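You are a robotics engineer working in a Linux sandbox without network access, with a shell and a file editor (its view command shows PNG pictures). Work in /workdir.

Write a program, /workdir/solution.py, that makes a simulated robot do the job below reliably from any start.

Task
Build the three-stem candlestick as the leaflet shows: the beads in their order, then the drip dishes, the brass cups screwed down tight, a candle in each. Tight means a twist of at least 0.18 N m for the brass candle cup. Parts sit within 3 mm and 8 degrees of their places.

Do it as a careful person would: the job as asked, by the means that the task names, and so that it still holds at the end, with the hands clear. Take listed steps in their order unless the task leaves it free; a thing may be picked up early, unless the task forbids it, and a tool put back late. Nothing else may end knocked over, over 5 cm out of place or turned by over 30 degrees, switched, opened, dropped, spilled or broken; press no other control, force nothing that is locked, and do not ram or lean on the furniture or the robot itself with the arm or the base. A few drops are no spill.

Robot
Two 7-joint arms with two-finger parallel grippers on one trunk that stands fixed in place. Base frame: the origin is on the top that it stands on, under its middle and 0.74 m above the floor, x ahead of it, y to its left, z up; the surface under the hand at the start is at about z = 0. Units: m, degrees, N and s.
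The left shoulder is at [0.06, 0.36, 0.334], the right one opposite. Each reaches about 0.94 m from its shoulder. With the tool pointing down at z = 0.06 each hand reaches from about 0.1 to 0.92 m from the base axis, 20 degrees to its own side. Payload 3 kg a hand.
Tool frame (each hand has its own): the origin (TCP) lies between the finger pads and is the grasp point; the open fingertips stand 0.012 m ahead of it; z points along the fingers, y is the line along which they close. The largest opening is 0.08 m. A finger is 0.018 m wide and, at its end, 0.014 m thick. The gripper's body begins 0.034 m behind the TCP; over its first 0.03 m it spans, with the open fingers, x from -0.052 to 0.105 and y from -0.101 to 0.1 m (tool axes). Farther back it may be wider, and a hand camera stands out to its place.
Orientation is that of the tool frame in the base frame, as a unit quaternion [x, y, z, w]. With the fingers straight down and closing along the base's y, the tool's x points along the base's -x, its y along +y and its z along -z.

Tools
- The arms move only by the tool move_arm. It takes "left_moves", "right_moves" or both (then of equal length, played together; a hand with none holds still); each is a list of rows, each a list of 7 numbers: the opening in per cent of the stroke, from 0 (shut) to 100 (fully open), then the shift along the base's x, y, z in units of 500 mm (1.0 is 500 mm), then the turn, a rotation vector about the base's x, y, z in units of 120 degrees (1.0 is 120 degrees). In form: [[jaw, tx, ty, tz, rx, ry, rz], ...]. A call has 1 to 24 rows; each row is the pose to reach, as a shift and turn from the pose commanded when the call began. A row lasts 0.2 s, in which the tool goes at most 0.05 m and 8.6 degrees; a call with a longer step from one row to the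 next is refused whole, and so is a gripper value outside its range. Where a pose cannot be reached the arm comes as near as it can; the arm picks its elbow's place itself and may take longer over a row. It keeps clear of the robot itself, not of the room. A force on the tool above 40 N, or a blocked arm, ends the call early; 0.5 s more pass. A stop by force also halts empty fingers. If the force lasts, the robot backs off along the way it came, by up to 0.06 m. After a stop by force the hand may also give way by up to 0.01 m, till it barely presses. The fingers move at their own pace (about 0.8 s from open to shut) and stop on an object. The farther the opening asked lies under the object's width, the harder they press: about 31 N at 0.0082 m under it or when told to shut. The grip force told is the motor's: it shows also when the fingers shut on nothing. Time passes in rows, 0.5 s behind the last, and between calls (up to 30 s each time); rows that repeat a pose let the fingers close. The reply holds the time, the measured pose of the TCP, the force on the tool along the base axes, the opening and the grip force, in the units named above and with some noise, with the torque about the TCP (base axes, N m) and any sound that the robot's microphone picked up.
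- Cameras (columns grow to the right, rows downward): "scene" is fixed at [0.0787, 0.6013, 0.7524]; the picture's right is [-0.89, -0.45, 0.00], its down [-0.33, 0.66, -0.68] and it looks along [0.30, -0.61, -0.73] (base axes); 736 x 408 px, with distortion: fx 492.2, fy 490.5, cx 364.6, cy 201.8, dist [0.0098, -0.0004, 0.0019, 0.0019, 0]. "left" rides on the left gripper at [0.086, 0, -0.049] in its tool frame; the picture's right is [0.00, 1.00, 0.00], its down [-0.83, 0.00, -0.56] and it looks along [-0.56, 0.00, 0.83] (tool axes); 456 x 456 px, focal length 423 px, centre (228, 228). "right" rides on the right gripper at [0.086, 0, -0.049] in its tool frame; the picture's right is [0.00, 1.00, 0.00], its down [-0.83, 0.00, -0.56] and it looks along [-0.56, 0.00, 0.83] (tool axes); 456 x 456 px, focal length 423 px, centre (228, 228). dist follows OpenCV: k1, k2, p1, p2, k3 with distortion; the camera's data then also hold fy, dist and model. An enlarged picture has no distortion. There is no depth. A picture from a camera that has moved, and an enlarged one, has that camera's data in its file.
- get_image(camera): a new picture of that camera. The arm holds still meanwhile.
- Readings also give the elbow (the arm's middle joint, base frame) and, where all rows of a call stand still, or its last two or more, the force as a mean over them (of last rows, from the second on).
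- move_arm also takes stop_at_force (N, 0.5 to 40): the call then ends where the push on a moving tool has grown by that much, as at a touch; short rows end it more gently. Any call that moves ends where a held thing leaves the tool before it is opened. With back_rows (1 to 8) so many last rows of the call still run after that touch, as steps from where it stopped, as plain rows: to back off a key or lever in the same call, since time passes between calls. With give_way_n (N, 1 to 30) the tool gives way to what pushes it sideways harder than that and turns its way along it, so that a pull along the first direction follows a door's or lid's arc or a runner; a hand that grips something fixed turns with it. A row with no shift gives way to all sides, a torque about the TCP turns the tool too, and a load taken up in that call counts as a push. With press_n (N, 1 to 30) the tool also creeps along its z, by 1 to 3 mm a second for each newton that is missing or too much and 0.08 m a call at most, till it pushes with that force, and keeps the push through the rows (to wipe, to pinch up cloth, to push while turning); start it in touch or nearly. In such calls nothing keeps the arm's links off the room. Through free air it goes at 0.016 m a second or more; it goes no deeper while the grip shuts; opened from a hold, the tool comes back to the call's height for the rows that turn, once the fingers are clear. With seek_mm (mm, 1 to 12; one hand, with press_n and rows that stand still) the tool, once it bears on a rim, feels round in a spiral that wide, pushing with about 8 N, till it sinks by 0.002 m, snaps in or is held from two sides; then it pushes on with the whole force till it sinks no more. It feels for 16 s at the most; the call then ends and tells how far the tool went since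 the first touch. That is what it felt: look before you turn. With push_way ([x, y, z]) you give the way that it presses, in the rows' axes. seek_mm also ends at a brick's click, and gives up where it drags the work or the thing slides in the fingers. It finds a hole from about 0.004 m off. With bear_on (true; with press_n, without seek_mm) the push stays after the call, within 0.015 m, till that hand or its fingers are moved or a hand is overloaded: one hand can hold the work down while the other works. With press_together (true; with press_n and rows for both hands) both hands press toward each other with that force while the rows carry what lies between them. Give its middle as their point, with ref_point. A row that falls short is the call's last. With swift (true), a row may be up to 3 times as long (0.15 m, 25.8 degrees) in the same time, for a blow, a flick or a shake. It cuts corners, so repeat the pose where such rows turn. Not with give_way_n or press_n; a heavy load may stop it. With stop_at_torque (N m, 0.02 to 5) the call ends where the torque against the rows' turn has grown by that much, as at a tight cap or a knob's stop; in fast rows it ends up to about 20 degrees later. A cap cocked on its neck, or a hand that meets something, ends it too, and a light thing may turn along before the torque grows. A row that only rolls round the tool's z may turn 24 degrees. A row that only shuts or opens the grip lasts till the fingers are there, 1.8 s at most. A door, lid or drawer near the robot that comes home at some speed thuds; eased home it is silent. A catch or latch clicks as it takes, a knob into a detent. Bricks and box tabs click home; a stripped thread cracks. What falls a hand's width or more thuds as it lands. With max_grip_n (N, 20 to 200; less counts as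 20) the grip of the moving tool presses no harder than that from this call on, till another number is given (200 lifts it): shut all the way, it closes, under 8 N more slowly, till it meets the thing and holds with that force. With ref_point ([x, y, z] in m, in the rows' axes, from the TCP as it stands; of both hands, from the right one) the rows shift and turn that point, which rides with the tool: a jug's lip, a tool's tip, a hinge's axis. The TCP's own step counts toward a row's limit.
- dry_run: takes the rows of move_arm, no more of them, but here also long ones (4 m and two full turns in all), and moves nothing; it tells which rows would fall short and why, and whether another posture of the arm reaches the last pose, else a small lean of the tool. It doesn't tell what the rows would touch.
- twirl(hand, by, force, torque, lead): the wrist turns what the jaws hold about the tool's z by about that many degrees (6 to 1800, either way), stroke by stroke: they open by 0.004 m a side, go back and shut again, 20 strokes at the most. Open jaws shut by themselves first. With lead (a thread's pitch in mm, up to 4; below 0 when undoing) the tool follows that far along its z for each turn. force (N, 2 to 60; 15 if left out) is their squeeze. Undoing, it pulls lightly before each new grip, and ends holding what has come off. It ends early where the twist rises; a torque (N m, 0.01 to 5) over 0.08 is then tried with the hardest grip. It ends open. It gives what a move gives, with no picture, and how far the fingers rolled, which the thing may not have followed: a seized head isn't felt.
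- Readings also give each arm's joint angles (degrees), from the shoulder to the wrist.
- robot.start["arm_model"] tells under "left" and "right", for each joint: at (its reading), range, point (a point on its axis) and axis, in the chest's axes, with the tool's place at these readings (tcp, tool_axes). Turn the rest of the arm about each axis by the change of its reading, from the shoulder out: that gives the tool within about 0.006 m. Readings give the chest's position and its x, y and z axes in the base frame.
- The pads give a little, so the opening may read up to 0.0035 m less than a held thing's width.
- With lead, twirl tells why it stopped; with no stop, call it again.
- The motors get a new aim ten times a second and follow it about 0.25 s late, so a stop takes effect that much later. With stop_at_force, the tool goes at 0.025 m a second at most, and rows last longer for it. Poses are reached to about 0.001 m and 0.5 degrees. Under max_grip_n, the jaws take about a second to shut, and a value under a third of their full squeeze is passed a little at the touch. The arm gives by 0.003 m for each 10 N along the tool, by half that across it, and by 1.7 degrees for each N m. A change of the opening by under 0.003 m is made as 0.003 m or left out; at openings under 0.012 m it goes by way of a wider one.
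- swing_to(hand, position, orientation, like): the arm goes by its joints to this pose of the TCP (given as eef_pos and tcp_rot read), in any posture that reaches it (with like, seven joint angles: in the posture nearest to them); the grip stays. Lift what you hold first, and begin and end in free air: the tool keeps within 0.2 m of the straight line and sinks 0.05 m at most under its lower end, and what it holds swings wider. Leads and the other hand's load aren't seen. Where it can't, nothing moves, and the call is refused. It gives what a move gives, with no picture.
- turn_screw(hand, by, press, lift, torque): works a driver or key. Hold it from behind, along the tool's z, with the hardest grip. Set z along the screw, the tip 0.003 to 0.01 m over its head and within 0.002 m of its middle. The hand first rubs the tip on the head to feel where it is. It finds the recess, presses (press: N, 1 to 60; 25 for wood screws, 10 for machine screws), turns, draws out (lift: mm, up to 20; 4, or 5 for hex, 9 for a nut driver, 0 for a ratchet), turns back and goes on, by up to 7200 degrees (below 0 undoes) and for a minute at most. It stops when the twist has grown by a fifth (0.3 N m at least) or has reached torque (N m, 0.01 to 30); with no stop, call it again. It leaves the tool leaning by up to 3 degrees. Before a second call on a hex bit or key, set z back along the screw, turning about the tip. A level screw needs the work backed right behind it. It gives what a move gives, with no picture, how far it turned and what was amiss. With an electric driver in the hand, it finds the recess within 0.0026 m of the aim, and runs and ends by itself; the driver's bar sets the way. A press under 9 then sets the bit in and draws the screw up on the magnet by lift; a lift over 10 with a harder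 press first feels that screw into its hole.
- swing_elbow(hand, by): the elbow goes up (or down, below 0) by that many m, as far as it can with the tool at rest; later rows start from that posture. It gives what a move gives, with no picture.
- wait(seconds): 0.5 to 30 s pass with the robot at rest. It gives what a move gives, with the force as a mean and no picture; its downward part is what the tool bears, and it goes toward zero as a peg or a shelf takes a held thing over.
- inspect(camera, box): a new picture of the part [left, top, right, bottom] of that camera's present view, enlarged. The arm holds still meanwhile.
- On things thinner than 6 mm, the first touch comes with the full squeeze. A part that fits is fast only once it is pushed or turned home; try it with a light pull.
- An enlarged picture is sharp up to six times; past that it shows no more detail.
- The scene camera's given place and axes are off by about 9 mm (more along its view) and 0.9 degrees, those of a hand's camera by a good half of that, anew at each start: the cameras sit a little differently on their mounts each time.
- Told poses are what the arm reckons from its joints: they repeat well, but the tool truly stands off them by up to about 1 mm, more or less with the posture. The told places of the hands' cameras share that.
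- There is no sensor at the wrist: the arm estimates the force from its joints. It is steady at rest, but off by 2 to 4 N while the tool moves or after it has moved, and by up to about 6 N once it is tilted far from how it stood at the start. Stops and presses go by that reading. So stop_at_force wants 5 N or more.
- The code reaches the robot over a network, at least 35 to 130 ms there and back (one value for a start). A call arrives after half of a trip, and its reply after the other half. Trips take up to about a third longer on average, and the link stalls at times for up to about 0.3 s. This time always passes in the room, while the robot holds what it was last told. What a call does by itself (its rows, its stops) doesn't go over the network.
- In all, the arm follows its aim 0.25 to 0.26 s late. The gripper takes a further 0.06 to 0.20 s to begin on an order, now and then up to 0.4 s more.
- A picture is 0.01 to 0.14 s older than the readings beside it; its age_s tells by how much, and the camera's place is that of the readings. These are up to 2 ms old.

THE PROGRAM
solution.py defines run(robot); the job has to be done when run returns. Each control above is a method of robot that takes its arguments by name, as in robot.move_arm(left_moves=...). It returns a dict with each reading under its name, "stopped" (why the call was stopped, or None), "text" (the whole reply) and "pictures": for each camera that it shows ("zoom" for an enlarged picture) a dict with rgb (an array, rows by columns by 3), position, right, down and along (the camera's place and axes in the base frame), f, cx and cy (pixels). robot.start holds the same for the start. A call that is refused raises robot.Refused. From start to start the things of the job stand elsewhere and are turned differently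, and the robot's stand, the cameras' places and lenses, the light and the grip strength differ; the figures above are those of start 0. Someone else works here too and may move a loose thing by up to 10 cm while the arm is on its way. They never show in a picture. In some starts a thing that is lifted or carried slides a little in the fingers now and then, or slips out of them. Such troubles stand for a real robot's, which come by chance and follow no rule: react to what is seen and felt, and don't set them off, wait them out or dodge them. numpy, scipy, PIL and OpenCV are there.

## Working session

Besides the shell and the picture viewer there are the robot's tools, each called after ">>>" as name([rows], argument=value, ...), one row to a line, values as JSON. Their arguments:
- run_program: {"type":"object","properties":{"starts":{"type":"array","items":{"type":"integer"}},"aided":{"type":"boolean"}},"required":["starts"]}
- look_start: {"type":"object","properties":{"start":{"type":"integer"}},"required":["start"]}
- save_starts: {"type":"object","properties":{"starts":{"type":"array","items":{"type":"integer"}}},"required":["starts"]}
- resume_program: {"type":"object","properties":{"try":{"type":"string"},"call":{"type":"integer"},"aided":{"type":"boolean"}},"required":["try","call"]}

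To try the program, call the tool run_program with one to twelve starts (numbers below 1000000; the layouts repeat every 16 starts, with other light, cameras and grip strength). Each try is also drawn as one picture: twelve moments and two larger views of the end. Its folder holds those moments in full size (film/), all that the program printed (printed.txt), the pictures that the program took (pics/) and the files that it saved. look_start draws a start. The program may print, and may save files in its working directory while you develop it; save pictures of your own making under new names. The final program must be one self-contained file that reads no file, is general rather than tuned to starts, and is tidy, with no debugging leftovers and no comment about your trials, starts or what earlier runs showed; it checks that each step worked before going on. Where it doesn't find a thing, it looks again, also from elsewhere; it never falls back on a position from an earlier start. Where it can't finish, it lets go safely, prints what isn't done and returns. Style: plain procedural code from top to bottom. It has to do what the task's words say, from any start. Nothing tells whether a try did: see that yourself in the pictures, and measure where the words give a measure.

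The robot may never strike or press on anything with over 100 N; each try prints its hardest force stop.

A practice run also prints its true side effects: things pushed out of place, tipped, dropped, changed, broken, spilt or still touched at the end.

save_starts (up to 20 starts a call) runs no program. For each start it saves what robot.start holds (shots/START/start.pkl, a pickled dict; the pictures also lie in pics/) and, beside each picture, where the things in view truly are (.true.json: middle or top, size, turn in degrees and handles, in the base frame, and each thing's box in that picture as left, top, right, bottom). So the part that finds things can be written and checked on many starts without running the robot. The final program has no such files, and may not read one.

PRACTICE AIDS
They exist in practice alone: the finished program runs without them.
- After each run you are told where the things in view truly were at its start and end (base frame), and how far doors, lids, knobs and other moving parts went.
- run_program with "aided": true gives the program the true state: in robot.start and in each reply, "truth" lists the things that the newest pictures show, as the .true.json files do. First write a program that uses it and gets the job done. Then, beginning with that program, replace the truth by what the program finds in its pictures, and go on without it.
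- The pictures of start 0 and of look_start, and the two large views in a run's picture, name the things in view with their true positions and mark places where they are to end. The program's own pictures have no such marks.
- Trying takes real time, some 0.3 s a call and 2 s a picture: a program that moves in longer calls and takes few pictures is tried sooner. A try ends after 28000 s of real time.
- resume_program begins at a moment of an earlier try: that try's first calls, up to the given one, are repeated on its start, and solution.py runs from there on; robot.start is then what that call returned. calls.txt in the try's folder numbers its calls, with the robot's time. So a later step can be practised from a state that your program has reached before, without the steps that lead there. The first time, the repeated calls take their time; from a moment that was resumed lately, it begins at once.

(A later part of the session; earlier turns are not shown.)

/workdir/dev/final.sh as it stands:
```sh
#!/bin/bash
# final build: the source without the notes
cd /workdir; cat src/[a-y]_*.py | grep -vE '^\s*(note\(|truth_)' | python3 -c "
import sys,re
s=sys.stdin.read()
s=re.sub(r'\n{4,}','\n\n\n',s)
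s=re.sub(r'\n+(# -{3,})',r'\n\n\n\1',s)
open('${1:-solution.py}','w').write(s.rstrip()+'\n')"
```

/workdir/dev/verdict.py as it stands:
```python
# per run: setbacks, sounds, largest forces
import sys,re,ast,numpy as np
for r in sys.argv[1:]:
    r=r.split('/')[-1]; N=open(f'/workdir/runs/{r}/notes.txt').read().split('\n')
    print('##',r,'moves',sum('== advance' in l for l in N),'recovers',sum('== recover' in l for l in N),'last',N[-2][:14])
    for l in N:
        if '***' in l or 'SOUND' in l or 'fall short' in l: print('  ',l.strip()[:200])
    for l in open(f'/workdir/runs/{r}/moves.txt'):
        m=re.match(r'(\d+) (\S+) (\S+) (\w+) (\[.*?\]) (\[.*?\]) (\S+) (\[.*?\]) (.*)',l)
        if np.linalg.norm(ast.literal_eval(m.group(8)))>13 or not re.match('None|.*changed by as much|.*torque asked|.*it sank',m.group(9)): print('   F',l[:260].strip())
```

>>> run_program(starts=[104,105,106,107,108,109,110,111,112,113,114,115], aided=true)

```text
start 104: the program ran to its end; ended at 1829 s after 1062 calls; force stops 0; side effects: none; picture: runs/064_start104/film.png
truly, at the start (base frame, m): blue round bead middle [0.442, -0.355, 0.028], turned -86.0 degrees; drip dish middle [0.193, -0.306, 0.011], turned -180.0 degrees; purple spindle bead middle [0.49, -0.151, 0.028], turned -69.0 degrees; yellow drum bead middle [0.361, -0.398, 0.027], turned 47.0 degrees; orange disc bead middle [0.375, 0.12, 0.023], turned -90.0 degrees; drip dish middle [0.242, -0.149, 0.02], turned 140.0 degrees; green barrel bead middle [0.522, -0.23, 0.019], turned -87.0 degrees; blue round bead middle [0.48, -0.043, 0.028], turned -72.0 degrees; drip dish middle [0.27, -0.24, 0.02], turned -90.0 degrees; red candle middle [0.28, -0.325, 0.053], turned -90.0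 degrees; red candle middle [0.28, -0.375, 0.053], turned -90.0 degrees; red candle middle [0.28, -0.425, 0.053], turned -90.0 degrees; brass candle cup middle [0.224, 0.01, 0.026], turned -93.0 degrees; brass candle cup middle [0.231, 0.095, 0.026], turned -118.0 degrees; brass candle cup middle [0.335, 0.219, 0.014], turned 140.0 degrees; candlestick leaflet middle [0.635, -0.15, 0.133], turned -90.0 degrees
truly, at the end (base frame, m): green barrel bead middle [0.384, -0.24, 0.059], turned 86.0 degrees; blue round bead middle [0.385, -0.24, 0.092], turned -66.0 degrees; drip dish middle [0.386, -0.15, 0.134], turned 147.0 degrees; purple spindle bead middle [0.385, -0.149, 0.058], turned 121.0 degrees; yellow drum bead middle [0.385, -0.149, 0.089], turned 66.0 degrees; orange disc bead middle [0.385, -0.149, 0.115], turned -31.0 degrees; drip dish middle [0.386, -0.06, 0.116], turned 139.0 degrees; green barrel bead middle [0.386, -0.061, 0.059], turned -89.0 degrees; blue round bead middle [0.386, -0.06, 0.092], turned 108.0 degrees; drip dish middle [0.385, -0.239, 0.116], turned -31.0 degrees; red candle middle [0.384, -0.24, 0.169], turned -162.0 degrees; red candle middle [0.385, -0.06, 0.169], turned 170.0 degrees; red candle middle [0.385, -0.15, 0.187], turned -19.0 degrees; brass candle cup middle [0.384, -0.24, 0.131], turned 53.0 degrees; brass candle cup middle [0.386, -0.06, 0.131], turned 78.0 degrees; brass candle cup middle [0.385, -0.15, 0.149], turned 148.0 degrees

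start 105: the program ran to its end; ended at 1621 s after 920 calls; force stops 1, the hardest at 40 N; side effects: none; picture: runs/064_start105/film.png
truly, at the start (base frame, m): green barrel bead middle [0.56, 0.254, 0.017], turned 179.0 degrees; blue round bead middle [0.359, -0.261, 0.028], turned -163.0 degrees; drip dish middle [0.217, -0.179, 0.02], turned -76.0 degrees; purple spindle bead middle [0.375, 0.14, 0.028], turned -90.0 degrees; yellow drum bead middle [0.487, -0.295, 0.027], turned -114.0 degrees; orange disc bead middle [0.375, 0.22, 0.023], turned -90.0 degrees; drip dish middle [0.175, 0.125, 0.008], turned 11.0 degrees; green barrel bead middle [0.475, -0.079, 0.029], turned -76.0 degrees; blue round bead middle [0.482, 0.084, 0.028], turned -154.0 degrees; drip dish middle [0.279, -0.073, 0.02], turned -103.0 degrees; red candle middle [0.28, -0.225, 0.053], turned -90.0 degrees; red candle middle [0.28, -0.275, 0.053], turned -90.0 degrees; red candle middle [0.28, -0.325, 0.053], turned -90.0 degrees; brass candle cup middle [0.27, 0.062, 0.026], turned -63.0 degrees; brass candle cup middle [0.326, 0.295, 0.014], turned -37.0 degrees; brass candle cup middle [0.311, 0.228, 0.026], turned 3.0 degrees
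truly, at the end (base frame, m): green barrel bead middle [0.385, 0.04, 0.059], turned 168.0 degrees; blue round bead middle [0.383, -0.14, 0.092], turned -154.0 degrees; drip dish middle [0.385, -0.05, 0.134], turned 74.0 degrees; purple spindle bead middle [0.384, -0.051, 0.058], turned -87.0 degrees; yellow drum bead middle [0.384, -0.05, 0.089], turned 56.0 degrees; orange disc bead middle [0.384, -0.051, 0.115], turned -140.0 degrees; drip dish middle [0.385, 0.039, 0.116], turned -29.0 degrees; green barrel bead middle [0.383, -0.14, 0.059], turned 64.0 degrees; blue round bead middle [0.384, 0.04, 0.092], turned -174.0 degrees; drip dish middle [0.382, -0.141, 0.116], turned 127.0 degrees; red candle middle [0.383, -0.141, 0.169], turned -150.0 degrees; red candle middle [0.384, 0.04, 0.169], turned 11.0 degrees; red candle middle [0.384, -0.05, 0.187], turned -160.0 degrees; brass candle cup middle [0.383, -0.14, 0.131], turned 87.0 degrees; brass candle cup middle [0.384, -0.05, 0.149], turned -170.0 degrees; brass candle cup middle [0.384, 0.04, 0.131], turned 24.0 degrees

start 106: the program ran to its end; ended at 1876 s after 1053 calls; force stops 1, the hardest at 40 N; side effects: none; picture: runs/064_start106/film.png
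truly, at the start (base frame, m): green barrel bead middle [0.477, 0.234, 0.029], turned 75.0 degrees; blue round bead middle [0.52, -0.112, 0.02], turned 96.0 degrees; drip dish middle [0.247, 0.091, 0.02], turned -45.0 degrees; purple spindle bead middle [0.481, 0.017, 0.028], turned -55.0 degrees; yellow drum bead middle [0.475, -0.329, 0.027], turned 147.0 degrees; orange disc bead middle [0.38, 0.265, 0.023], turned 76.0 degrees; drip dish middle [0.228, -0.035, 0.02], turned 0.0 degrees; green barrel bead middle [0.472, -0.264, 0.029], turned -113.0 degrees; blue round bead middle [0.487, 0.144, 0.028], turned -62.0 degrees; drip dish middle [0.259, -0.164, 0.02], turned 31.0 degrees; red candle middle [0.28, -0.225, 0.053], turned -90.0 degrees; red candle middle [0.28, -0.275, 0.053], turned -90.0 degrees; red candle middle [0.28, -0.325, 0.053], turned -90.0 degrees; brass candle cup middle [0.313, -0.096, 0.026], turned 173.0 degrees; brass candle cup middle [0.237, 0.166, 0.026], turned -27.0 degrees; brass candle cup middle [0.146, 0.251, 0.014], turned -3.0 degrees
truly, at the end (base frame, m): green barrel bead middle [0.384, 0.039, 0.059], turned 86.0 degrees; blue round bead middle [0.384, 0.039, 0.092], turned 92.0 degrees; drip dish middle [0.384, 0.038, 0.116], turned 44.0 degrees; purple spindle bead middle [0.384, -0.051, 0.058], turned 105.0 degrees; yellow drum bead middle [0.384, -0.051, 0.089], turned -172.0 degrees; orange disc bead middle [0.384, -0.051, 0.115], turned -55.0 degrees; drip dish middle [0.385, -0.051, 0.134], turned 60.0 degrees; green barrel bead middle [0.384, -0.141, 0.059], turned -123.0 degrees; blue round bead middle [0.384, -0.141, 0.092], turned -51.0 degrees; drip dish middle [0.383, -0.141, 0.116], turned 131.0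 degrees; red candle middle [0.384, -0.141, 0.169], turned -101.0 degrees; red candle middle [0.384, 0.039, 0.169], turned -130.0 degrees; red candle middle [0.384, -0.051, 0.187], turned -159.0 degrees; brass candle cup middle [0.384, 0.039, 0.131], turned 1.0 degrees; brass candle cup middle [0.384, -0.141, 0.131], turned -29.0 degrees; brass candle cup middle [0.384, -0.051, 0.149], turned 93.0 degrees

start 107: the program ran to its end; ended at 1788 s after 1067 calls; force stops 0; side effects: none; picture: runs/064_start107/film.png
truly, at the start (base frame, m): green barrel bead middle [0.447, 0.251, 0.029], turned 31.0 degrees; blue round bead middle [0.469, -0.101, 0.028], turned -121.0 degrees; drip dish middle [0.209, 0.04, 0.017], turned 40.0 degrees; purple spindle bead middle [0.486, 0.075, 0.028], turned -176.0 degrees; yellow drum bead middle [0.32, -0.368, 0.027], turned 178.0 degrees; orange disc bead middle [0.354, 0.221, 0.023], turned -168.0 degrees; drip dish middle [0.232, -0.095, 0.02], turned -12.0 degrees; green barrel bead middle [0.417, -0.268, 0.029], turned 49.0 degrees; blue round bead middle [0.397, 0.149, 0.028], turned 117.0 degrees; red candle middle [0.28, -0.225, 0.053], turned -90.0 degrees; red candle middle [0.28, -0.275, 0.053], turned -90.0 degrees; red candle middle [0.28, -0.325, 0.053], turned -90.0 degrees; brass candle cup middle [0.291, 0.13, 0.026], turned 137.0 degrees; brass candle cup middle [0.259, 0.184, 0.026], turned 169.0 degrees; brass candle cup middle [0.162, 0.274, 0.014], turned -17.0 degrees; candlestick leaflet middle [0.625, -0.06, 0.133], turned -91.0 degrees
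truly, at the end (base frame, m): green barrel bead middle [0.384, 0.041, 0.059], turned -109.0 degrees; blue round bead middle [0.384, -0.139, 0.092], turned 139.0 degrees; drip dish middle [0.384, 0.041, 0.116], turned -99.0 degrees; purple spindle bead middle [0.384, -0.049, 0.058], turned -106.0 degrees; yellow drum bead middle [0.384, -0.049, 0.089], turned 29.0 degrees; orange disc bead middle [0.384, -0.049, 0.115], turned 62.0 degrees; drip dish middle [0.384, -0.14, 0.116], turned -122.0 degrees; green barrel bead middle [0.385, -0.14, 0.059], turned 69.0 degrees; blue round bead middle [0.384, 0.041, 0.092], turned 118.0 degrees; drip dish middle [0.385, -0.05, 0.134], turned -164.0 degrees; red candle middle [0.385, -0.14, 0.169], turned -141.0 degrees; red candle middle [0.383, 0.041, 0.169], turned 11.0 degrees; red candle middle [0.384, -0.05, 0.187], turned -159.0 degrees; brass candle cup middle [0.383, 0.04, 0.131], turned 61.0 degrees; brass candle cup middle [0.384, -0.14, 0.131], turned 175.0 degrees; brass candle cup middle [0.384, -0.05, 0.149], turned 142.0 degrees
purple for stem 2: the purple part is not where it was

start 108: the program ran to its end; ended at 1971 s after 1130 calls; force stops 0; side effects: none; picture: runs/064_start108/film.png
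truly, at the start (base frame, m): green barrel bead middle [0.442, 0.259, 0.029], turned -62.0 degrees; blue round bead middle [0.48, -0.108, 0.028], turned -116.0 degrees; drip dish middle [0.262, -0.144, 0.02], turned -155.0 degrees; purple spindle bead middle [0.375, 0.14, 0.028], turned -90.0 degrees; yellow drum bead middle [0.347, -0.321, 0.027], turned -9.0 degrees; orange disc bead middle [0.354, 0.207, 0.023], turned -96.0 degrees; drip dish middle [0.223, -0.047, 0.02], turned -172.0 degrees; green barrel bead middle [0.466, 0.03, 0.029], turned -3.0 degrees; blue round bead middle [0.487, 0.135, 0.028], turned -62.0 degrees; drip dish middle [0.197, -0.254, 0.013], turned 76.0 degrees; red candle middle [0.28, -0.225, 0.053], turned -90.0 degrees; red candle middle [0.28, -0.275, 0.053], turned -90.0 degrees; red candle middle [0.28, -0.325, 0.053], turned -90.0 degrees; brass candle cup middle [0.244, 0.079, 0.026], turned -111.0 degrees; brass candle cup middle [0.188, 0.162, 0.014], turned 174.0 degrees; brass candle cup middle [0.321, 0.266, 0.026], turned -60.0 degrees
truly, at the end (base frame, m): green barrel bead middle [0.383, 0.039, 0.059], turned -102.0 degrees; blue round bead middle [0.383, -0.14, 0.092], turned 64.0 degrees; drip dish middle [0.384, -0.14, 0.116], turned -145.0 degrees; purple spindle bead middle [0.384, -0.051, 0.058], turned -72.0 degrees; yellow drum bead middle [0.384, -0.051, 0.089], turned 172.0 degrees; orange disc bead middle [0.383, -0.05, 0.115], turned -15.0 degrees; drip dish middle [0.382, 0.04, 0.116], turned -152.0 degrees; green barrel bead middle [0.383, -0.14, 0.059], turned 117.0 degrees; blue round bead middle [0.383, 0.039, 0.092], turned -71.0 degrees; drip dish middle [0.383, -0.051, 0.134], turned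 168.0 degrees; red candle middle [0.384, -0.14, 0.169], turned -51.0 degrees; red candle middle [0.383, 0.04, 0.169], turned -10.0 degrees; red candle middle [0.383, -0.051, 0.187], turned -160.0 degrees; brass candle cup middle [0.383, 0.04, 0.131], turned 89.0 degrees; brass candle cup middle [0.384, -0.14, 0.131], turned -21.0 degrees; brass candle cup middle [0.383, -0.05, 0.149], turned -149.0 degrees
dish for stem 2: the dish part is not where it was
cup for stem 3: the cup part does not sit on its stem as it should

start 109: the program ran to its end; ended at 2040 s after 1243 calls; force stops 0; side effects: none; picture: runs/064_start109/film.png
truly, at the start (base frame, m): green barrel bead middle [0.4, 0.27, 0.029], turned -90.0 degrees; blue round bead middle [0.296, -0.183, 0.028], turned 147.0 degrees; drip dish middle [0.22, 0.09, 0.02], turned -90.0 degrees; purple spindle bead middle [0.325, 0.19, 0.028], turned -90.0 degrees; yellow drum bead middle [0.475, -0.278, 0.015], turned -91.0 degrees; orange disc bead middle [0.325, 0.27, 0.023], turned -90.0 degrees; drip dish middle [0.158, 0.006, 0.017], turned 106.0 degrees; green barrel bead middle [0.417, -0.045, 0.029], turned 64.0 degrees; blue round bead middle [0.421, 0.092, 0.028], turned -64.0 degrees; drip dish middle [0.131, -0.147, 0.008], turned 140.0 degrees; red candle middle [0.23, -0.175, 0.053], turned -90.0 degrees; red candle middle [0.23, -0.225, 0.053], turned -90.0 degrees; red candle middle [0.23, -0.275, 0.053], turned -90.0 degrees; brass candle cup middle [0.087, 0.114, 0.014], turned 3.0 degrees; brass candle cup middle [0.044, 0.248, 0.014], turned 168.0 degrees; brass candle cup middle [0.271, 0.267, 0.026], turned -160.0 degrees
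truly, at the end (base frame, m): green barrel bead middle [0.337, 0.09, 0.059], turned -154.0 degrees; blue round bead middle [0.333, -0.09, 0.092], turned -133.0 degrees; drip dish middle [0.337, 0.091, 0.116], turned -141.0 degrees; purple spindle bead middle [0.335, 0.001, 0.058], turned 168.0 degrees; yellow drum bead middle [0.335, 0.0, 0.089], turned 99.0 degrees; orange disc bead middle [0.335, 0.0, 0.115], turned 149.0 degrees; drip dish middle [0.335, 0.0, 0.134], turned 78.0 degrees; green barrel bead middle [0.332, -0.09, 0.059], turned -87.0 degrees; blue round bead middle [0.337, 0.09, 0.092], turned -125.0 degrees; drip dish middle [0.333, -0.091, 0.116], turned 148.0 degrees; red candle middle [0.333, -0.09, 0.169], turned -20.0 degrees; red candle middle [0.336, 0.09, 0.169], turned 159.0 degrees; red candle middle [0.335, 0.0, 0.187], turned 160.0 degrees; brass candle cup middle [0.337, 0.09, 0.131], turned 110.0 degrees; brass candle cup middle [0.335, 0.0, 0.149], turned -137.0 degrees; brass candle cup middle [0.333, -0.09, 0.131], turned 95.0 degrees
blue for stem 1: the left arm was stopped on its way: stopped in row 5 (left hand): the held thing left the tool; the commanded pose is now the measured one
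cup for stem 1: stopped while lifting a part: stopped in row 4 (left hand): the held thing left the tool; the commanded pose is now the measured one

start 110: the program ran to its end; ended at 1867 s after 1071 calls; force stops 0; side effects: none; picture: runs/064_start110/film.png
truly, at the start (base frame, m): green barrel bead middle [0.556, 0.228, 0.017], turned -51.0 degrees; blue round bead middle [0.362, -0.173, 0.028], turned -179.0 degrees; drip dish middle [0.245, 0.075, 0.02], turned -162.0 degrees; purple spindle bead middle [0.481, 0.006, 0.028], turned 162.0 degrees; yellow drum bead middle [0.523, -0.357, 0.015], turned 87.0 degrees; orange disc bead middle [0.351, 0.259, 0.023], turned 28.0 degrees; drip dish middle [0.289, -0.038, 0.02], turned -126.0 degrees; green barrel bead middle [0.474, -0.147, 0.029], turned 75.0 degrees; blue round bead middle [0.449, 0.168, 0.028], turned -179.0 degrees; drip dish middle [0.204, -0.12, 0.015], turned -165.0 degrees; red candle middle [0.28, -0.175, 0.053], turned -90.0 degrees; red candle middle [0.28, -0.225, 0.053], turned -90.0 degrees; red candle middle [0.28, -0.275, 0.053], turned -90.0 degrees; brass candle cup middle [0.3, 0.153, 0.026], turned 4.0 degrees; brass candle cup middle [0.229, 0.2, 0.026], turned 11.0 degrees; brass candle cup middle [0.239, 0.313, 0.026], turned -84.0 degrees
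truly, at the end (base frame, m): green barrel bead middle [0.385, 0.089, 0.059], turned 78.0 degrees; blue round bead middle [0.384, -0.09, 0.092], turned -89.0 degrees; drip dish middle [0.385, 0.089, 0.116], turned -42.0 degrees; purple spindle bead middle [0.385, 0.0, 0.058], turned 122.0 degrees; yellow drum bead middle [0.384, 0.0, 0.089], turned -71.0 degrees; orange disc bead middle [0.384, 0.0, 0.115], turned -132.0 degrees; drip dish middle [0.383, -0.09, 0.116], turned -127.0 degrees; green barrel bead middle [0.384, -0.09, 0.059], turned 34.0 degrees; blue round bead middle [0.385, 0.089, 0.092], turned -177.0 degrees; drip dish middle [0.384, 0.0, 0.134], turned 32.0 degrees; red candle middle [0.384, -0.09, 0.169], turned -61.0 degrees; red candle middle [0.384, 0.09, 0.169], turned -130.0 degrees; red candle middle [0.384, 0.0, 0.187], turned 0.0 degrees; brass candle cup middle [0.385, 0.09, 0.131], turned -19.0 degrees; brass candle cup middle [0.383, -0.09, 0.131], turned -151.0 degrees; brass candle cup middle [0.384, 0.0, 0.149], turned 121.0 degrees
blue for stem 3: the blue part is not where it was

start 111: the program ran to its end; ended at 1741 s after 1045 calls; force stops 0; side effects: none; picture: runs/064_start111/film.png
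truly, at the start (base frame, m): green barrel bead middle [0.449, 0.369, 0.029], turned 109.0 degrees; blue round bead middle [0.463, -0.083, 0.028], turned -85.0 degrees; drip dish middle [0.234, 0.202, 0.02], turned 110.0 degrees; purple spindle bead middle [0.354, 0.239, 0.028], turned 168.0 degrees; yellow drum bead middle [0.363, -0.25, 0.027], turned 174.0 degrees; orange disc bead middle [0.375, 0.32, 0.023], turned -90.0 degrees; drip dish middle [0.243, 0.059, 0.02], turned 42.0 degrees; green barrel bead middle [0.491, 0.034, 0.029], turned -71.0 degrees; blue round bead middle [0.441, 0.217, 0.028], turned -160.0 degrees; drip dish middle [0.188, -0.129, 0.008], turned -132.0 degrees; red candle middle [0.28, -0.125, 0.053], turned -90.0 degrees; red candle middle [0.28, -0.175, 0.053], turned -90.0 degrees; red candle middle [0.28, -0.225, 0.053], turned -90.0 degrees; brass candle cup middle [0.269, -0.021, 0.026], turned -148.0 degrees; brass candle cup middle [0.25, 0.277, 0.026], turned -155.0 degrees; brass candle cup middle [0.258, 0.36, 0.026], turned -168.0 degrees
truly, at the end (base frame, m): green barrel bead middle [0.385, 0.14, 0.059], turned 170.0 degrees; blue round bead middle [0.385, -0.041, 0.092], turned -65.0 degrees; drip dish middle [0.385, 0.14, 0.116], turned 130.0 degrees; purple spindle bead middle [0.385, 0.051, 0.058], turned 168.0 degrees; yellow drum bead middle [0.385, 0.049, 0.089], turned -24.0 degrees; orange disc bead middle [0.385, 0.05, 0.115], turned -79.0 degrees; drip dish middle [0.385, -0.04, 0.116], turned 21.0 degrees; green barrel bead middle [0.384, -0.04, 0.059], turned -121.0 degrees; blue round bead middle [0.385, 0.141, 0.092], turned -110.0 degrees; drip dish middle [0.385, 0.05, 0.134], turned -153.0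 degrees; red candle middle [0.384, -0.04, 0.169], turned -110.0 degrees; red candle middle [0.385, 0.14, 0.169], turned 20.0 degrees; red candle middle [0.385, 0.05, 0.187], turned 71.0 degrees; brass candle cup middle [0.385, -0.04, 0.131], turned 134.0 degrees; brass candle cup middle [0.385, 0.14, 0.131], turned 104.0 degrees; brass candle cup middle [0.385, 0.05, 0.149], turned 65.0 degrees
yellow for stem 2: the yellow part is not where it was
cup for stem 2: stopped while lifting a part: stopped in row 5 (right hand): the held thing left the tool; the commanded pose is now the measured one

start 112: the program ran to its end; ended at 1721 s after 1032 calls; force stops 0; side effects: none; picture: runs/064_start112/film.png
truly, at the start (base frame, m): green barrel bead middle [0.434, 0.318, 0.029], turned -92.0 degrees; blue round bead middle [0.467, 0.07, 0.028], turned 14.0 degrees; drip dish middle [0.275, 0.049, 0.02], turned 88.0 degrees; purple spindle bead middle [0.361, 0.172, 0.028], turned 43.0 degrees; yellow drum bead middle [0.367, -0.29, 0.027], turned -1.0 degrees; orange disc bead middle [0.368, 0.26, 0.023], turned -157.0 degrees; drip dish middle [0.196, 0.159, 0.012], turned -102.0 degrees; green barrel bead middle [0.472, -0.106, 0.029], turned -157.0 degrees; blue round bead middle [0.489, 0.162, 0.028], turned 164.0 degrees; drip dish middle [0.246, -0.119, 0.02], turned -80.0 degrees; red candle middle [0.28, -0.175, 0.053], turned -90.0 degrees; red candle middle [0.28, -0.225, 0.053], turned -90.0 degrees; red candle middle [0.28, -0.275, 0.053], turned -90.0 degrees; brass candle cup middle [0.293, 0.155, 0.026], turned 0.0 degrees; brass candle cup middle [0.278, 0.204, 0.026], turned -4.0 degrees; brass candle cup middle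 [0.189, 0.288, 0.014], turned 58.0 degrees
truly, at the end (base frame, m): green barrel bead middle [0.384, 0.09, 0.059], turned -122.0 degrees; blue round bead middle [0.384, -0.09, 0.092], turned 124.0 degrees; drip dish middle [0.385, 0.091, 0.116], turned 37.0 degrees; purple spindle bead middle [0.384, 0.0, 0.058], turned 73.0 degrees; yellow drum bead middle [0.384, 0.001, 0.089], turned 89.0 degrees; orange disc bead middle [0.384, 0.001, 0.115], turned -83.0 degrees; drip dish middle [0.383, 0.001, 0.134], turned -124.0 degrees; green barrel bead middle [0.383, -0.089, 0.059], turned 143.0 degrees; blue round bead middle [0.384, 0.09, 0.092], turned 93.0 degrees; drip dish middle [0.383, -0.09, 0.116], turned 78.0 degrees; red candle middle [0.384, -0.09, 0.169], turned -50.0 degrees; red candle middle [0.384, 0.09, 0.169], turned -140.0 degrees; red candle middle [0.385, 0.0, 0.187], turned -21.0 degrees; brass candle cup middle [0.384, 0.09, 0.131], turned -8.0 degrees; brass candle cup middle [0.384, -0.09, 0.131], turned -57.0 degrees; brass candle cup middle [0.384, 0.0, 0.149], turned 35.0 degrees
cup for stem 3: stopped while lifting a part: stopped in row 4 (left hand): the held thing left the tool; the commanded pose is now the measured one

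start 113: the program ran to its end; ended at 1688 s after 1002 calls; force stops 0; side effects: none; picture: runs/064_start113/film.png
truly, at the start (base frame, m): green barrel bead middle [0.438, 0.246, 0.029], turned 26.0 degrees; blue round bead middle [0.483, -0.094, 0.028], turned -102.0 degrees; drip dish middle [0.222, 0.067, 0.02], turned -174.0 degrees; purple spindle bead middle [0.392, 0.132, 0.028], turned -95.0 degrees; yellow drum bead middle [0.352, -0.355, 0.027], turned 81.0 degrees; orange disc bead middle [0.375, 0.22, 0.023], turned -90.0 degrees; drip dish middle [0.27, -0.05, 0.02], turned -90.0 degrees; green barrel bead middle [0.376, -0.243, 0.029], turned 7.0 degrees; blue round bead middle [0.485, 0.054, 0.028], turned -79.0 degrees; drip dish middle [0.217, -0.157, 0.02], turned 162.0 degrees; red candle middle [0.28, -0.225, 0.053], turned -90.0 degrees; red candle middle [0.28, -0.275, 0.053], turned -90.0 degrees; red candle middle [0.28, -0.325, 0.053], turned -90.0 degrees; brass candle cup middle [0.171, 0.13, 0.014], turned 68.0 degrees; brass candle cup middle [0.281, 0.195, 0.026], turned -138.0 degrees; brass candle cup middle [0.23, 0.202, 0.026], turned 178.0 degrees
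truly, at the end (base frame, m): green barrel bead middle [0.385, 0.04, 0.059], turned -65.0 degrees; blue round bead middle [0.385, -0.14, 0.092], turned 138.0 degrees; drip dish middle [0.385, 0.04, 0.116], turned 146.0 degrees; purple spindle bead middle [0.385, -0.051, 0.058], turned -115.0 degrees; yellow drum bead middle [0.384, -0.05, 0.089], turned -178.0 degrees; orange disc bead middle [0.385, -0.05, 0.115], turned -59.0 degrees; drip dish middle [0.385, -0.14, 0.116], turned 130.0 degrees; green barrel bead middle [0.385, -0.14, 0.059], turned 28.0 degrees; blue round bead middle [0.385, 0.039, 0.092], turned -160.0 degrees; drip dish middle [0.385, -0.05, 0.134], turned 162.0 degrees; red candle middle [0.384, -0.14, 0.169], turned -80.0 degrees; red candle middle [0.384, 0.039, 0.169], turned -80.0 degrees; red candle middle [0.385, -0.05, 0.187], turned -160.0 degrees; brass candle cup middle [0.384, -0.14, 0.131], turned 126.0 degrees; brass candle cup middle [0.384, 0.04, 0.131], turned 43.0 degrees; brass candle cup middle [0.384, -0.05, 0.149], turned -57.0 degrees
yellow for stem 2: the left arm was stopped on its way: stopped in row 5 (left hand): the held thing left the tool; the commanded pose is now the measured one
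dish for stem 1: the fingers did not close on the dish part as they should

start 114: the program ran to its end; ended at 1786 s after 1029 calls; force stops 1, the hardest at 40 N; side effects: none; picture: runs/064_start114/film.png
truly, at the start (base frame, m): green barrel bead middle [0.485, 0.258, 0.029], turned 21.0 degrees; blue round bead middle [0.483, -0.131, 0.028], turned -158.0 degrees; drip dish middle [0.217, 0.094, 0.02], turned 36.0 degrees; purple spindle bead middle [0.385, 0.178, 0.028], turned -118.0 degrees; yellow drum bead middle [0.415, -0.313, 0.027], turned -163.0 degrees; orange disc bead middle [0.374, 0.31, 0.023], turned -173.0 degrees; drip dish middle [0.236, 0.0, 0.02], turned -113.0 degrees; green barrel bead middle [0.518, -0.024, 0.018], turned 90.0 degrees; blue round bead middle [0.527, 0.164, 0.02], turned -55.0 degrees; drip dish middle [0.172, -0.174, 0.008], turned 127.0 degrees; red candle middle [0.28, -0.175, 0.053], turned -90.0 degrees; red candle middle [0.28, -0.225, 0.053], turned -90.0 degrees; red candle middle [0.28, -0.275, 0.053], turned -90.0 degrees; brass candle cup middle [0.313, 0.147, 0.026], turned 32.0 degrees; brass candle cup middle [0.314, 0.356, 0.017], turned 92.0 degrees; brass candle cup middle [0.227, 0.288, 0.026], turned -6.0 degrees
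truly, at the end (base frame, m): green barrel bead middle [0.385, -0.089, 0.059], turned -80.0 degrees; blue round bead middle [0.384, -0.09, 0.092], turned -138.0 degrees; drip dish middle [0.383, 0.09, 0.116], turned 6.0 degrees; purple spindle bead middle [0.384, 0.0, 0.058], turned 122.0 degrees; yellow drum bead middle [0.384, 0.0, 0.089], turned -93.0 degrees; orange disc bead middle [0.385, 0.0, 0.115], turned 47.0 degrees; drip dish middle [0.384, -0.09, 0.116], turned -113.0 degrees; green barrel bead middle [0.384, 0.09, 0.059], turned -47.0 degrees; blue round bead middle [0.384, 0.09, 0.092], turned 127.0 degrees; drip dish middle [0.385, 0.0, 0.134], turned -143.0 degrees; red candle middle [0.384, -0.09, 0.169], turned -51.0 degrees; red candle middle [0.384, 0.09, 0.169], turned -80.0 degrees; red candle middle [0.384, 0.001, 0.187], turned 39.0 degrees; brass candle cup middle [0.384, 0.09, 0.131], turned 62.0 degrees; brass candle cup middle [0.384, -0.09, 0.131], turned 140.0 degrees; brass candle cup middle [0.384, 0.0, 0.149], turned -124.0 degrees

start 115: the program ran to its end; ended at 1781 s after 1083 calls; force stops 0; side effects: none; picture: runs/064_start115/film.png
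truly, at the start (base frame, m): green barrel bead middle [0.442, 0.235, 0.029], turned -147.0 degrees; blue round bead middle [0.484, 0.002, 0.028], turned -45.0 degrees; drip dish middle [0.288, 0.078, 0.02], turned -23.0 degrees; purple spindle bead middle [0.427, 0.12, 0.028], turned 109.0 degrees; yellow drum bead middle [0.445, -0.365, 0.027], turned 75.0 degrees; orange disc bead middle [0.375, 0.22, 0.023], turned -90.0 degrees; drip dish middle [0.27, -0.05, 0.02], turned -90.0 degrees; green barrel bead middle [0.526, -0.258, 0.018], turned -92.0 degrees; blue round bead middle [0.493, 0.156, 0.028], turned 3.0 degrees; drip dish middle [0.198, -0.245, 0.013], turned -166.0 degrees; red candle middle [0.28, -0.225, 0.053], turned -90.0 degrees; red candle middle [0.28, -0.275, 0.053], turned -90.0 degrees; red candle middle [0.28, -0.325, 0.053], turned -90.0 degrees; brass candle cup middle [0.371, 0.31, 0.014], turned -156.0 degrees; brass candle cup middle [0.319, 0.229, 0.026], turned 26.0 degrees; candlestick leaflet middle [0.639, -0.041, 0.133], turned -90.0 degrees
truly, at the end (base frame, m): green barrel bead middle [0.385, -0.141, 0.059], turned -66.0 degrees; blue round bead middle [0.384, -0.141, 0.092], turned 45.0 degrees; drip dish middle [0.382, 0.039, 0.116], turned 18.0 degrees; purple spindle bead middle [0.383, -0.051, 0.058], turned 149.0 degrees; yellow drum bead middle [0.383, -0.051, 0.089], turned 135.0 degrees; orange disc bead middle [0.383, -0.051, 0.115], turned 150.0 degrees; drip dish middle [0.384, -0.14, 0.116], turned -89.0 degrees; green barrel bead middle [0.382, 0.039, 0.059], turned -106.0 degrees; blue round bead middle [0.382, 0.039, 0.092], turned -97.0 degrees; drip dish middle [0.383, -0.051, 0.134], turned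 -147.0 degrees; red candle middle [0.384, -0.141, 0.169], turned -60.0 degrees; red candle middle [0.382, 0.039, 0.169], turned -91.0 degrees; red candle middle [0.383, -0.05, 0.187], turned -159.0 degrees; brass candle cup middle [0.385, -0.141, 0.131], turned -158.0 degrees; brass candle cup middle [0.383, -0.051, 0.149], turned -41.0 degrees; brass candle cup middle [0.382, 0.039, 0.131], turned 0.0 degrees
green for stem 3: the left arm was stopped on its way: stopped in row 5 (left hand): the held thing left the tool; the commanded pose is now the measured one
cup for stem 1: the left arm was stopped on its way: stopped in row 1 (left hand): the held thing left the tool; the commanded pose is now the measured one
```

```bash
cd /workdir; dev/final.sh; python3 dev/verdict.py runs/064_* | cut -c1-220; grep -h " pull" runs/064_*/notes.txt | cut -c1-200; grep -h "^stopped" runs/064_*/notes.txt | sort | uniq -c
```

```text
## 064_start104 moves 24 recovers 0 last    [1824.4]   
## 064_start105 moves 20 recovers 0 last    [1616.2]   
   F 285 400.9 move_arm left [0.3857, 0.0401, 0.0881] [30.6, 13.5, 12.6, 145.4, -7.8, 21.5, 19.9] 0.0352 [-0.8, 2.6, -1.1] stopped in row 2 (left hand): the force on the tool passed its limit at 40 N (the readings are fr
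## 064_start106 moves 24 recovers 0 last    [1871.3]   
   F 467 658.1 move_arm right [0.386, -0.0496, 0.1063] [33.8, 9.5, 9.2, 147.2, -4.1, 23.2, 26.6] 0.0292 [-0.2, 0.4, 1.4] stopped in row 2 (right hand): the force on the tool passed its limit at 40 N (the readings are fro
## 064_start107 moves 24 recovers 1 last    [1783.1]   
   [387.0] *** purple for stem 2: the purple part is not where it was
## 064_start108 moves 24 recovers 2 last    [1966.5]   
   [914.8] *** dish for stem 2: the dish part is not where it was
   [1577.5] *** cup for stem 3: the cup part does not sit on its stem as it should
## 064_start109 moves 26 recovers 2 last    [2032.5]   
   [498.4] *** blue for stem 1: the left arm was stopped on its way: stopped in row 5 (left hand): the held thing left the tool; the commanded pose is now the measured one
   [1149.1] *** cup for stem 1: stopped while lifting a part: stopped in row 4 (left hand): the held thing left the tool; the commanded pose is now the measured one
   F 381 498.4 move_arm left [0.3148, -0.1539, 0.1349] [55.2, 21.0, 8.5, 122.4, -5.7, 36.8, -75.7] 0.0 [-0.3, -2.3, -1.0] stopped in row 5 (left hand): the held thing left the tool; the commanded pose is now the measured
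   F 835 1149.1 move_arm left [0.3831, -0.2219, 0.0791] [56.3, 39.9, 5.2, 99.7, -5.6, 40.7, -65.5] 0.0 [-0.5, -1.3, 0.1] stopped in row 4 (left hand): the held thing left the tool; the commanded pose is now the measured 
## 064_start110 moves 24 recovers 1 last    [1863.3]   
   [526.5] *** blue for stem 3: the blue part is not where it was
## 064_start111 moves 22 recovers 2 last    [1736.9]   
   [501.2] *** yellow for stem 2: the yellow part is not where it was
   [1349.5] *** cup for stem 2: stopped while lifting a part: stopped in row 5 (right hand): the held thing left the tool; the commanded pose is now the measured one
   F 820 1349.5 move_arm right [0.2512, 0.0647, 0.0795] [58.2, 15.7, 6.7, 143.8, -5.6, 20.4, 29.6] 0.013 [-0.4, 0.2, -0.8] stopped in row 5 (right hand): the held thing left the tool; the commanded pose is now the measur
## 064_start112 moves 22 recovers 1 last    [1716.6]   
   [1117.6] *** cup for stem 3: stopped while lifting a part: stopped in row 4 (left hand): the held thing left the tool; the commanded pose is now the measured one
   F 738 1117.6 move_arm left [0.414, -0.2207, 0.0797] [55.5, 41.9, 3.5, 95.7, -3.4, 42.6, 20.9] 0.0 [0.1, -1.2, -2.2] stopped in row 4 (left hand): the held thing left the tool; the commanded pose is now the measured on
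## 064_start113 moves 21 recovers 2 last    [1683.6]   
   [515.1] *** yellow for stem 2: the left arm was stopped on its way: stopped in row 5 (left hand): the held thing left the tool; the commanded pose is now the measured one
   [679.8] *** dish for stem 1: the fingers did not close on the dish part as they should
   F 398 515.1 move_arm left [0.3736, -0.3127, 0.111] [63.3, 49.6, 2.4, 76.4, -2.3, 53.8, -146.0] 0.0011 [-1.4, 0.3, -0.4] stopped in row 5 (left hand): the held thing left the tool; the commanded pose is now the measure
## 064_start114 moves 23 recovers 0 last    [1781.8]   
   F 389 546.8 move_arm right [0.3849, -0.0005, 0.1064] [53.9, 13.5, -5.6, 140.7, 2.5, 25.5, 26.3] 0.0429 [0.0, 1.1, -0.8] stopped in row 2 (right hand): the force on the tool passed its limit at 40 N (the readings are f
## 064_start115 moves 23 recovers 2 last    [1776.3]   
   [367.6] *** green for stem 3: the left arm was stopped on its way: stopped in row 5 (left hand): the held thing left the tool; the commanded pose is now the measured one
   [991.1] *** cup for stem 1: the left arm was stopped on its way: stopped in row 1 (left hand): the held thing left the tool; the commanded pose is now the measured one
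   F 270 367.6 move_arm left [0.5026, -0.1868, 0.1183] [73.3, 42.0, -24.0, 96.2, 10.7, 38.5, 54.3] 0.02 [0.5, -1.6, -0.1] stopped in row 5 (left hand): the held thing left the tool; the commanded pose is now the measured
   F 716 991.1 move_arm left [0.4498, 0.1824, 0.0586] [7.8, 31.3, 7.0, 121.2, 22.3, 70.3, 17.7] 0.0004 [-0.4, -2.1, -1.8] stopped in row 1 (left hand): the held thing left the tool; the commanded pose is now the measured
   [1312.9] pull stopped in row 6 (right hand): the force on the tool changed by as much as was asked; the commanded pose now lies on the row's line, as far along as the tool got [-2.5, 0.2, 0.1]
     36 stopped: the twist at the wrist rose to the torque asked for
```

```bash
cd /workdir; cp solution.py dev/solution_064.py
show(){ awk -v a=$2 -v b=$3 '$2>a && $2<b' runs/064_start$1/moves.txt | cut -c1-230; awk -v a=$2 -v b=$3 '{t=$1; gsub(/[\[\]]/,"",t)} t+0>a && t+0<b' runs/064_start$1/notes.txt | grep -v "off truth" | cut -c1-200; echo; }
show 105 385 412; show 106 642 668; show 114 530 556
```

```text
277 385.6 move_arm left [0.3857, 0.0406, 0.1842] [29.7, -1.6, 14.8, 145.3, 0.9, 36.0, 14.1] 0.0352 [-0.1, 1.1, -2.0] None 
278 386.4 move_arm left [0.385, 0.04, 0.1842] [29.8, -1.6, 14.9, 145.4, 0.0, 35.9, 14.5] 0.0352 [1.8, 2.2, -1.2] None 
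283 389.1 move_arm left [0.3843, 0.0394, 0.174] [29.7, 0.1, 14.9, 145.2, 0.1, 35.1, 14.5] 0.0352 [0.3, 0.4, -1.6] None 
284 392.1 move_arm left [0.3847, 0.0391, 0.1416] [29.7, 4.9, 14.6, 145.7, -2.4, 29.9, 16.2] 0.0352 [0.3, 2.7, -1.1] stopped in row 11 (left hand): the force on the tool changed by as much as was asked; the commanded pose now lies 
285 400.9 move_arm left [0.3857, 0.0401, 0.0881] [30.6, 13.5, 12.6, 145.4, -7.8, 21.5, 19.9] 0.0352 [-0.8, 2.6, -1.1] stopped in row 2 (left hand): the force on the tool passed its limit at 40 N (the readings are from after the st
286 402.0 move_arm left [0.3857, 0.0401, 0.0881] [30.6, 13.6, 12.6, 145.4, -7.8, 21.5, 19.9] 0.0471 [0.2, 1.8, -1.5] None 
287 403.4 move_arm left [0.3857, 0.0401, 0.1285] [29.3, 6.8, 14.6, 146.0, -3.6, 27.4, 16.9] 0.0471 [0.3, 2.4, -2.1] None 
291 406.5 swing_to left [0.3858, 0.0401, 0.1584] [29.0, 2.2, 15.3, 145.7, -0.9, 32.1, 15.0] 0.0471 [-0.5, 0.8, -2.2] None ('LIKE', [28.9, 2.3, 15.4, 145.7, -1.0, 32.1, 15.0])
292 410.2 swing_to left [0.4165, 0.0942, 0.1712] [22.2, -1.1, 11.7, 147.3, 26.6, 35.7, -107.9] 0.0471 [-2.0, 1.6, -1.7] None ('LIKE', [30.0, -1.1, 3.9, 147.3, 26.4, 35.7, -107.9])
   [387.7] crown 2 tip [-0.4, -0.2, 0.0] 0.7249
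   [387.7]      truth in hand [0.0, -0.0, 0.3] tilt 180 expected 0.413
   [392.1] sink 0.0486 stopped in row 11 (left hand): the force on the tool changed by as much as was asked; the commanded pose now lies on the row's line, as far along as the tool got [0.3, 2.7, -1.1
   [400.9] seek stopped in row 2 (left hand): the force on the tool passed its limit at 40 N (the readings are from after the stop); the commanded pose is now the measured one [0.3857, 0.0401, 0.0881]
   [400.9] put on green [-0.001, -0.0002, 0.0558] 0.0509
   [400.9]      truth [0.386, 0.04, 0.083] 169.0 180
   [402.0] NEWPOS 286 green barrel bead [0.386, 0.04, 0.059] 168.0 180
   [411.4] seated green [0.4, 0.1, -0.1] 0.9927 0.7643
   [411.4] == advance purple 1 call 295
   [411.4] plan purple [0.3755, 0.1399, 0.028] [0.0, 0.0, 1.0] left 0.0 0.0 0.129 1

458 646.1 move_arm right [0.3852, -0.05, 0.1998] [24.2, -4.7, 19.6, 145.9, 2.7, 38.7, 21.6] 0.0292 [0.1, -0.5, -0.1] None 
459 647.3 swing_to right [0.3855, -0.05, 0.2003] [33.9, -4.6, 9.8, 145.8, 1.4, 38.8, 22.5] 0.0292 [-1.4, -0.3, -1.0] None ('LIKE', [38.1, -4.6, 5.5, 145.9, 0.7, 38.6, 23.1])
460 648.2 move_arm right [0.3847, -0.0498, 0.1995] [33.9, -4.5, 9.9, 145.9, 1.3, 38.7, 22.6] 0.0292 [-0.8, -0.1, 0.0] None 
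465 650.7 move_arm right [0.3863, -0.0496, 0.1904] [33.7, -3.1, 9.9, 146.0, 1.0, 37.2, 22.7] 0.0292 [0.8, 1.2, 0.2] None 
466 653.6 move_arm right [0.3863, -0.0495, 0.1583] [33.5, 1.4, 10.0, 146.8, -0.3, 32.0, 23.7] 0.0292 [-0.7, -1.2, 4.0] stopped in row 11 (right hand): the force on the tool changed by as much as was asked; the commanded pose now l
467 658.1 move_arm right [0.386, -0.0496, 0.1063] [33.8, 9.5, 9.2, 147.2, -4.1, 23.2, 26.6] 0.0292 [-0.2, 0.4, 1.4] stopped in row 2 (right hand): the force on the tool passed its limit at 40 N (the readings are from after the sto
468 659.3 move_arm right [0.386, -0.0496, 0.1063] [33.8, 9.5, 9.2, 147.2, -4.1, 23.2, 26.6] 0.0411 [0.4, 1.0, 1.2] None 
469 660.8 move_arm right [0.3854, -0.0495, 0.1467] [33.3, 3.0, 10.3, 147.3, -1.2, 29.5, 24.6] 0.0411 [0.8, -0.1, -1.0] None 
473 664.2 move_arm right [0.3916, -0.0515, 0.166] [32.3, 0.6, 10.6, 146.3, -0.5, 33.2, 4.7] 0.0411 [0.5, 0.2, -0.6] None 
474 666.1 swing_to right [0.3994, -0.0586, 0.2097] [32.4, -5.2, 9.3, 144.8, 1.1, 40.2, -39.1] 0.0411 [1.2, 1.2, 0.1] None ('LIKE', [34.3, -5.2, 7.3, 144.9, 0.5, 40.2, -38.7])
   [649.5] crown 1 tip [0.3, -0.2, 0.0] 0.754
   [649.5]      truth in hand [-0.8, -0.1, -0.4] tilt 0 expected 0.1146
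   [653.6] sink 0.0473 stopped in row 11 (right hand): the force on the tool changed by as much as was asked; the commanded pose now lies on the row's line, as far along as the tool got [-0.7, -1.2, 4
   [658.1] seek stopped in row 2 (right hand): the force on the tool passed its limit at 40 N (the readings are from after the stop); the commanded pose is now the measured one [0.386, -0.0496, 0.1063
   [658.1] put on yellow [0.0003, -0.0001, 0.0537] 0.049
   [658.1]      truth [0.385, -0.049, 0.101] -172.0 1

379 531.9 move_arm right [0.3745, 0.1155, 0.1616] [54.7, 15.4, 1.7, 128.4, 1.5, 29.2, -45.4] 0.0429 [-0.4, 0.6, -2.2] None 
380 535.3 move_arm right [0.385, -0.0002, 0.1997] [55.1, 0.9, -7.2, 139.2, 0.2, 40.0, 27.6] 0.0429 [0.9, 1.9, -1.2] None 
381 536.5 swing_to right [0.3849, -0.0001, 0.2001] [55.1, 0.9, -7.2, 139.2, 0.1, 40.1, 28.0] 0.0429 [0.9, 1.6, -1.1] None ('LIKE', [42.6, 0.9, 5.3, 139.2, -0.1, 39.9, 28.0])
382 537.3 move_arm right [0.3849, -0.0001, 0.2] [55.1, 0.9, -7.2, 139.2, 0.2, 40.1, 28.0] 0.0429 [0.8, 1.6, -1.0] None 
387 539.6 move_arm right [0.3857, -0.0008, 0.1901] [55.0, 1.9, -7.1, 139.9, 0.0, 37.8, 28.0] 0.0429 [-1.0, 1.7, -0.8] None 
388 542.6 move_arm right [0.3853, 0.0004, 0.1579] [54.7, 6.2, -6.6, 140.4, 0.9, 33.1, 27.5] 0.0429 [-2.0, 0.8, -0.7] stopped in row 12 (right hand): the force on the tool changed by as much as was asked; the commanded pose now lie
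389 546.8 move_arm right [0.3849, -0.0005, 0.1064] [53.9, 13.5, -5.6, 140.7, 2.5, 25.5, 26.3] 0.0429 [0.0, 1.1, -0.8] stopped in row 2 (right hand): the force on the tool passed its limit at 40 N (the readings are from after the s
390 547.8 move_arm right [0.3849, -0.0005, 0.1064] [53.9, 13.5, -5.6, 140.7, 2.5, 25.5, 26.3] 0.0549 [0.1, 0.9, 0.0] None 
391 549.1 move_arm right [0.3847, -0.0007, 0.1461] [53.9, 7.6, -5.8, 140.8, 1.0, 31.2, 27.4] 0.0549 [-0.3, 0.4, -1.3] None 
395 552.1 swing_to right [0.3848, -0.0005, 0.1768] [53.8, 3.5, -5.8, 140.4, 0.2, 35.7, 28.0] 0.0549 [0.6, -0.4, -0.9] None ('LIKE', [54.0, 3.6, -6.0, 140.3, 0.3, 35.8, 28.0])
   [538.5] crown 1 tip [0.4, 0.3, -0.0] 0.7289
   [538.5]      truth in hand [0.1, 0.1, -0.1] tilt 0 expected 0.1621
   [542.6] sink 0.0469 stopped in row 12 (right hand): the force on the tool changed by as much as was asked; the commanded pose now lies on the row's line, as far along as the tool got [-2.0, 0.8, -0
   [546.8] seek stopped in row 2 (right hand): the force on the tool passed its limit at 40 N (the readings are from after the stop); the commanded pose is now the measured one [0.3849, -0.0005, 0.106
   [546.8] put on purple [0.0003, 0.0005, 0.0537] 0.0491
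   [546.8]      truth [0.386, 0.0, 0.102] 122.0 0
   [547.8] NEWPOS 390 purple spindle bead [0.385, 0.0, 0.058] 122.0 0
```

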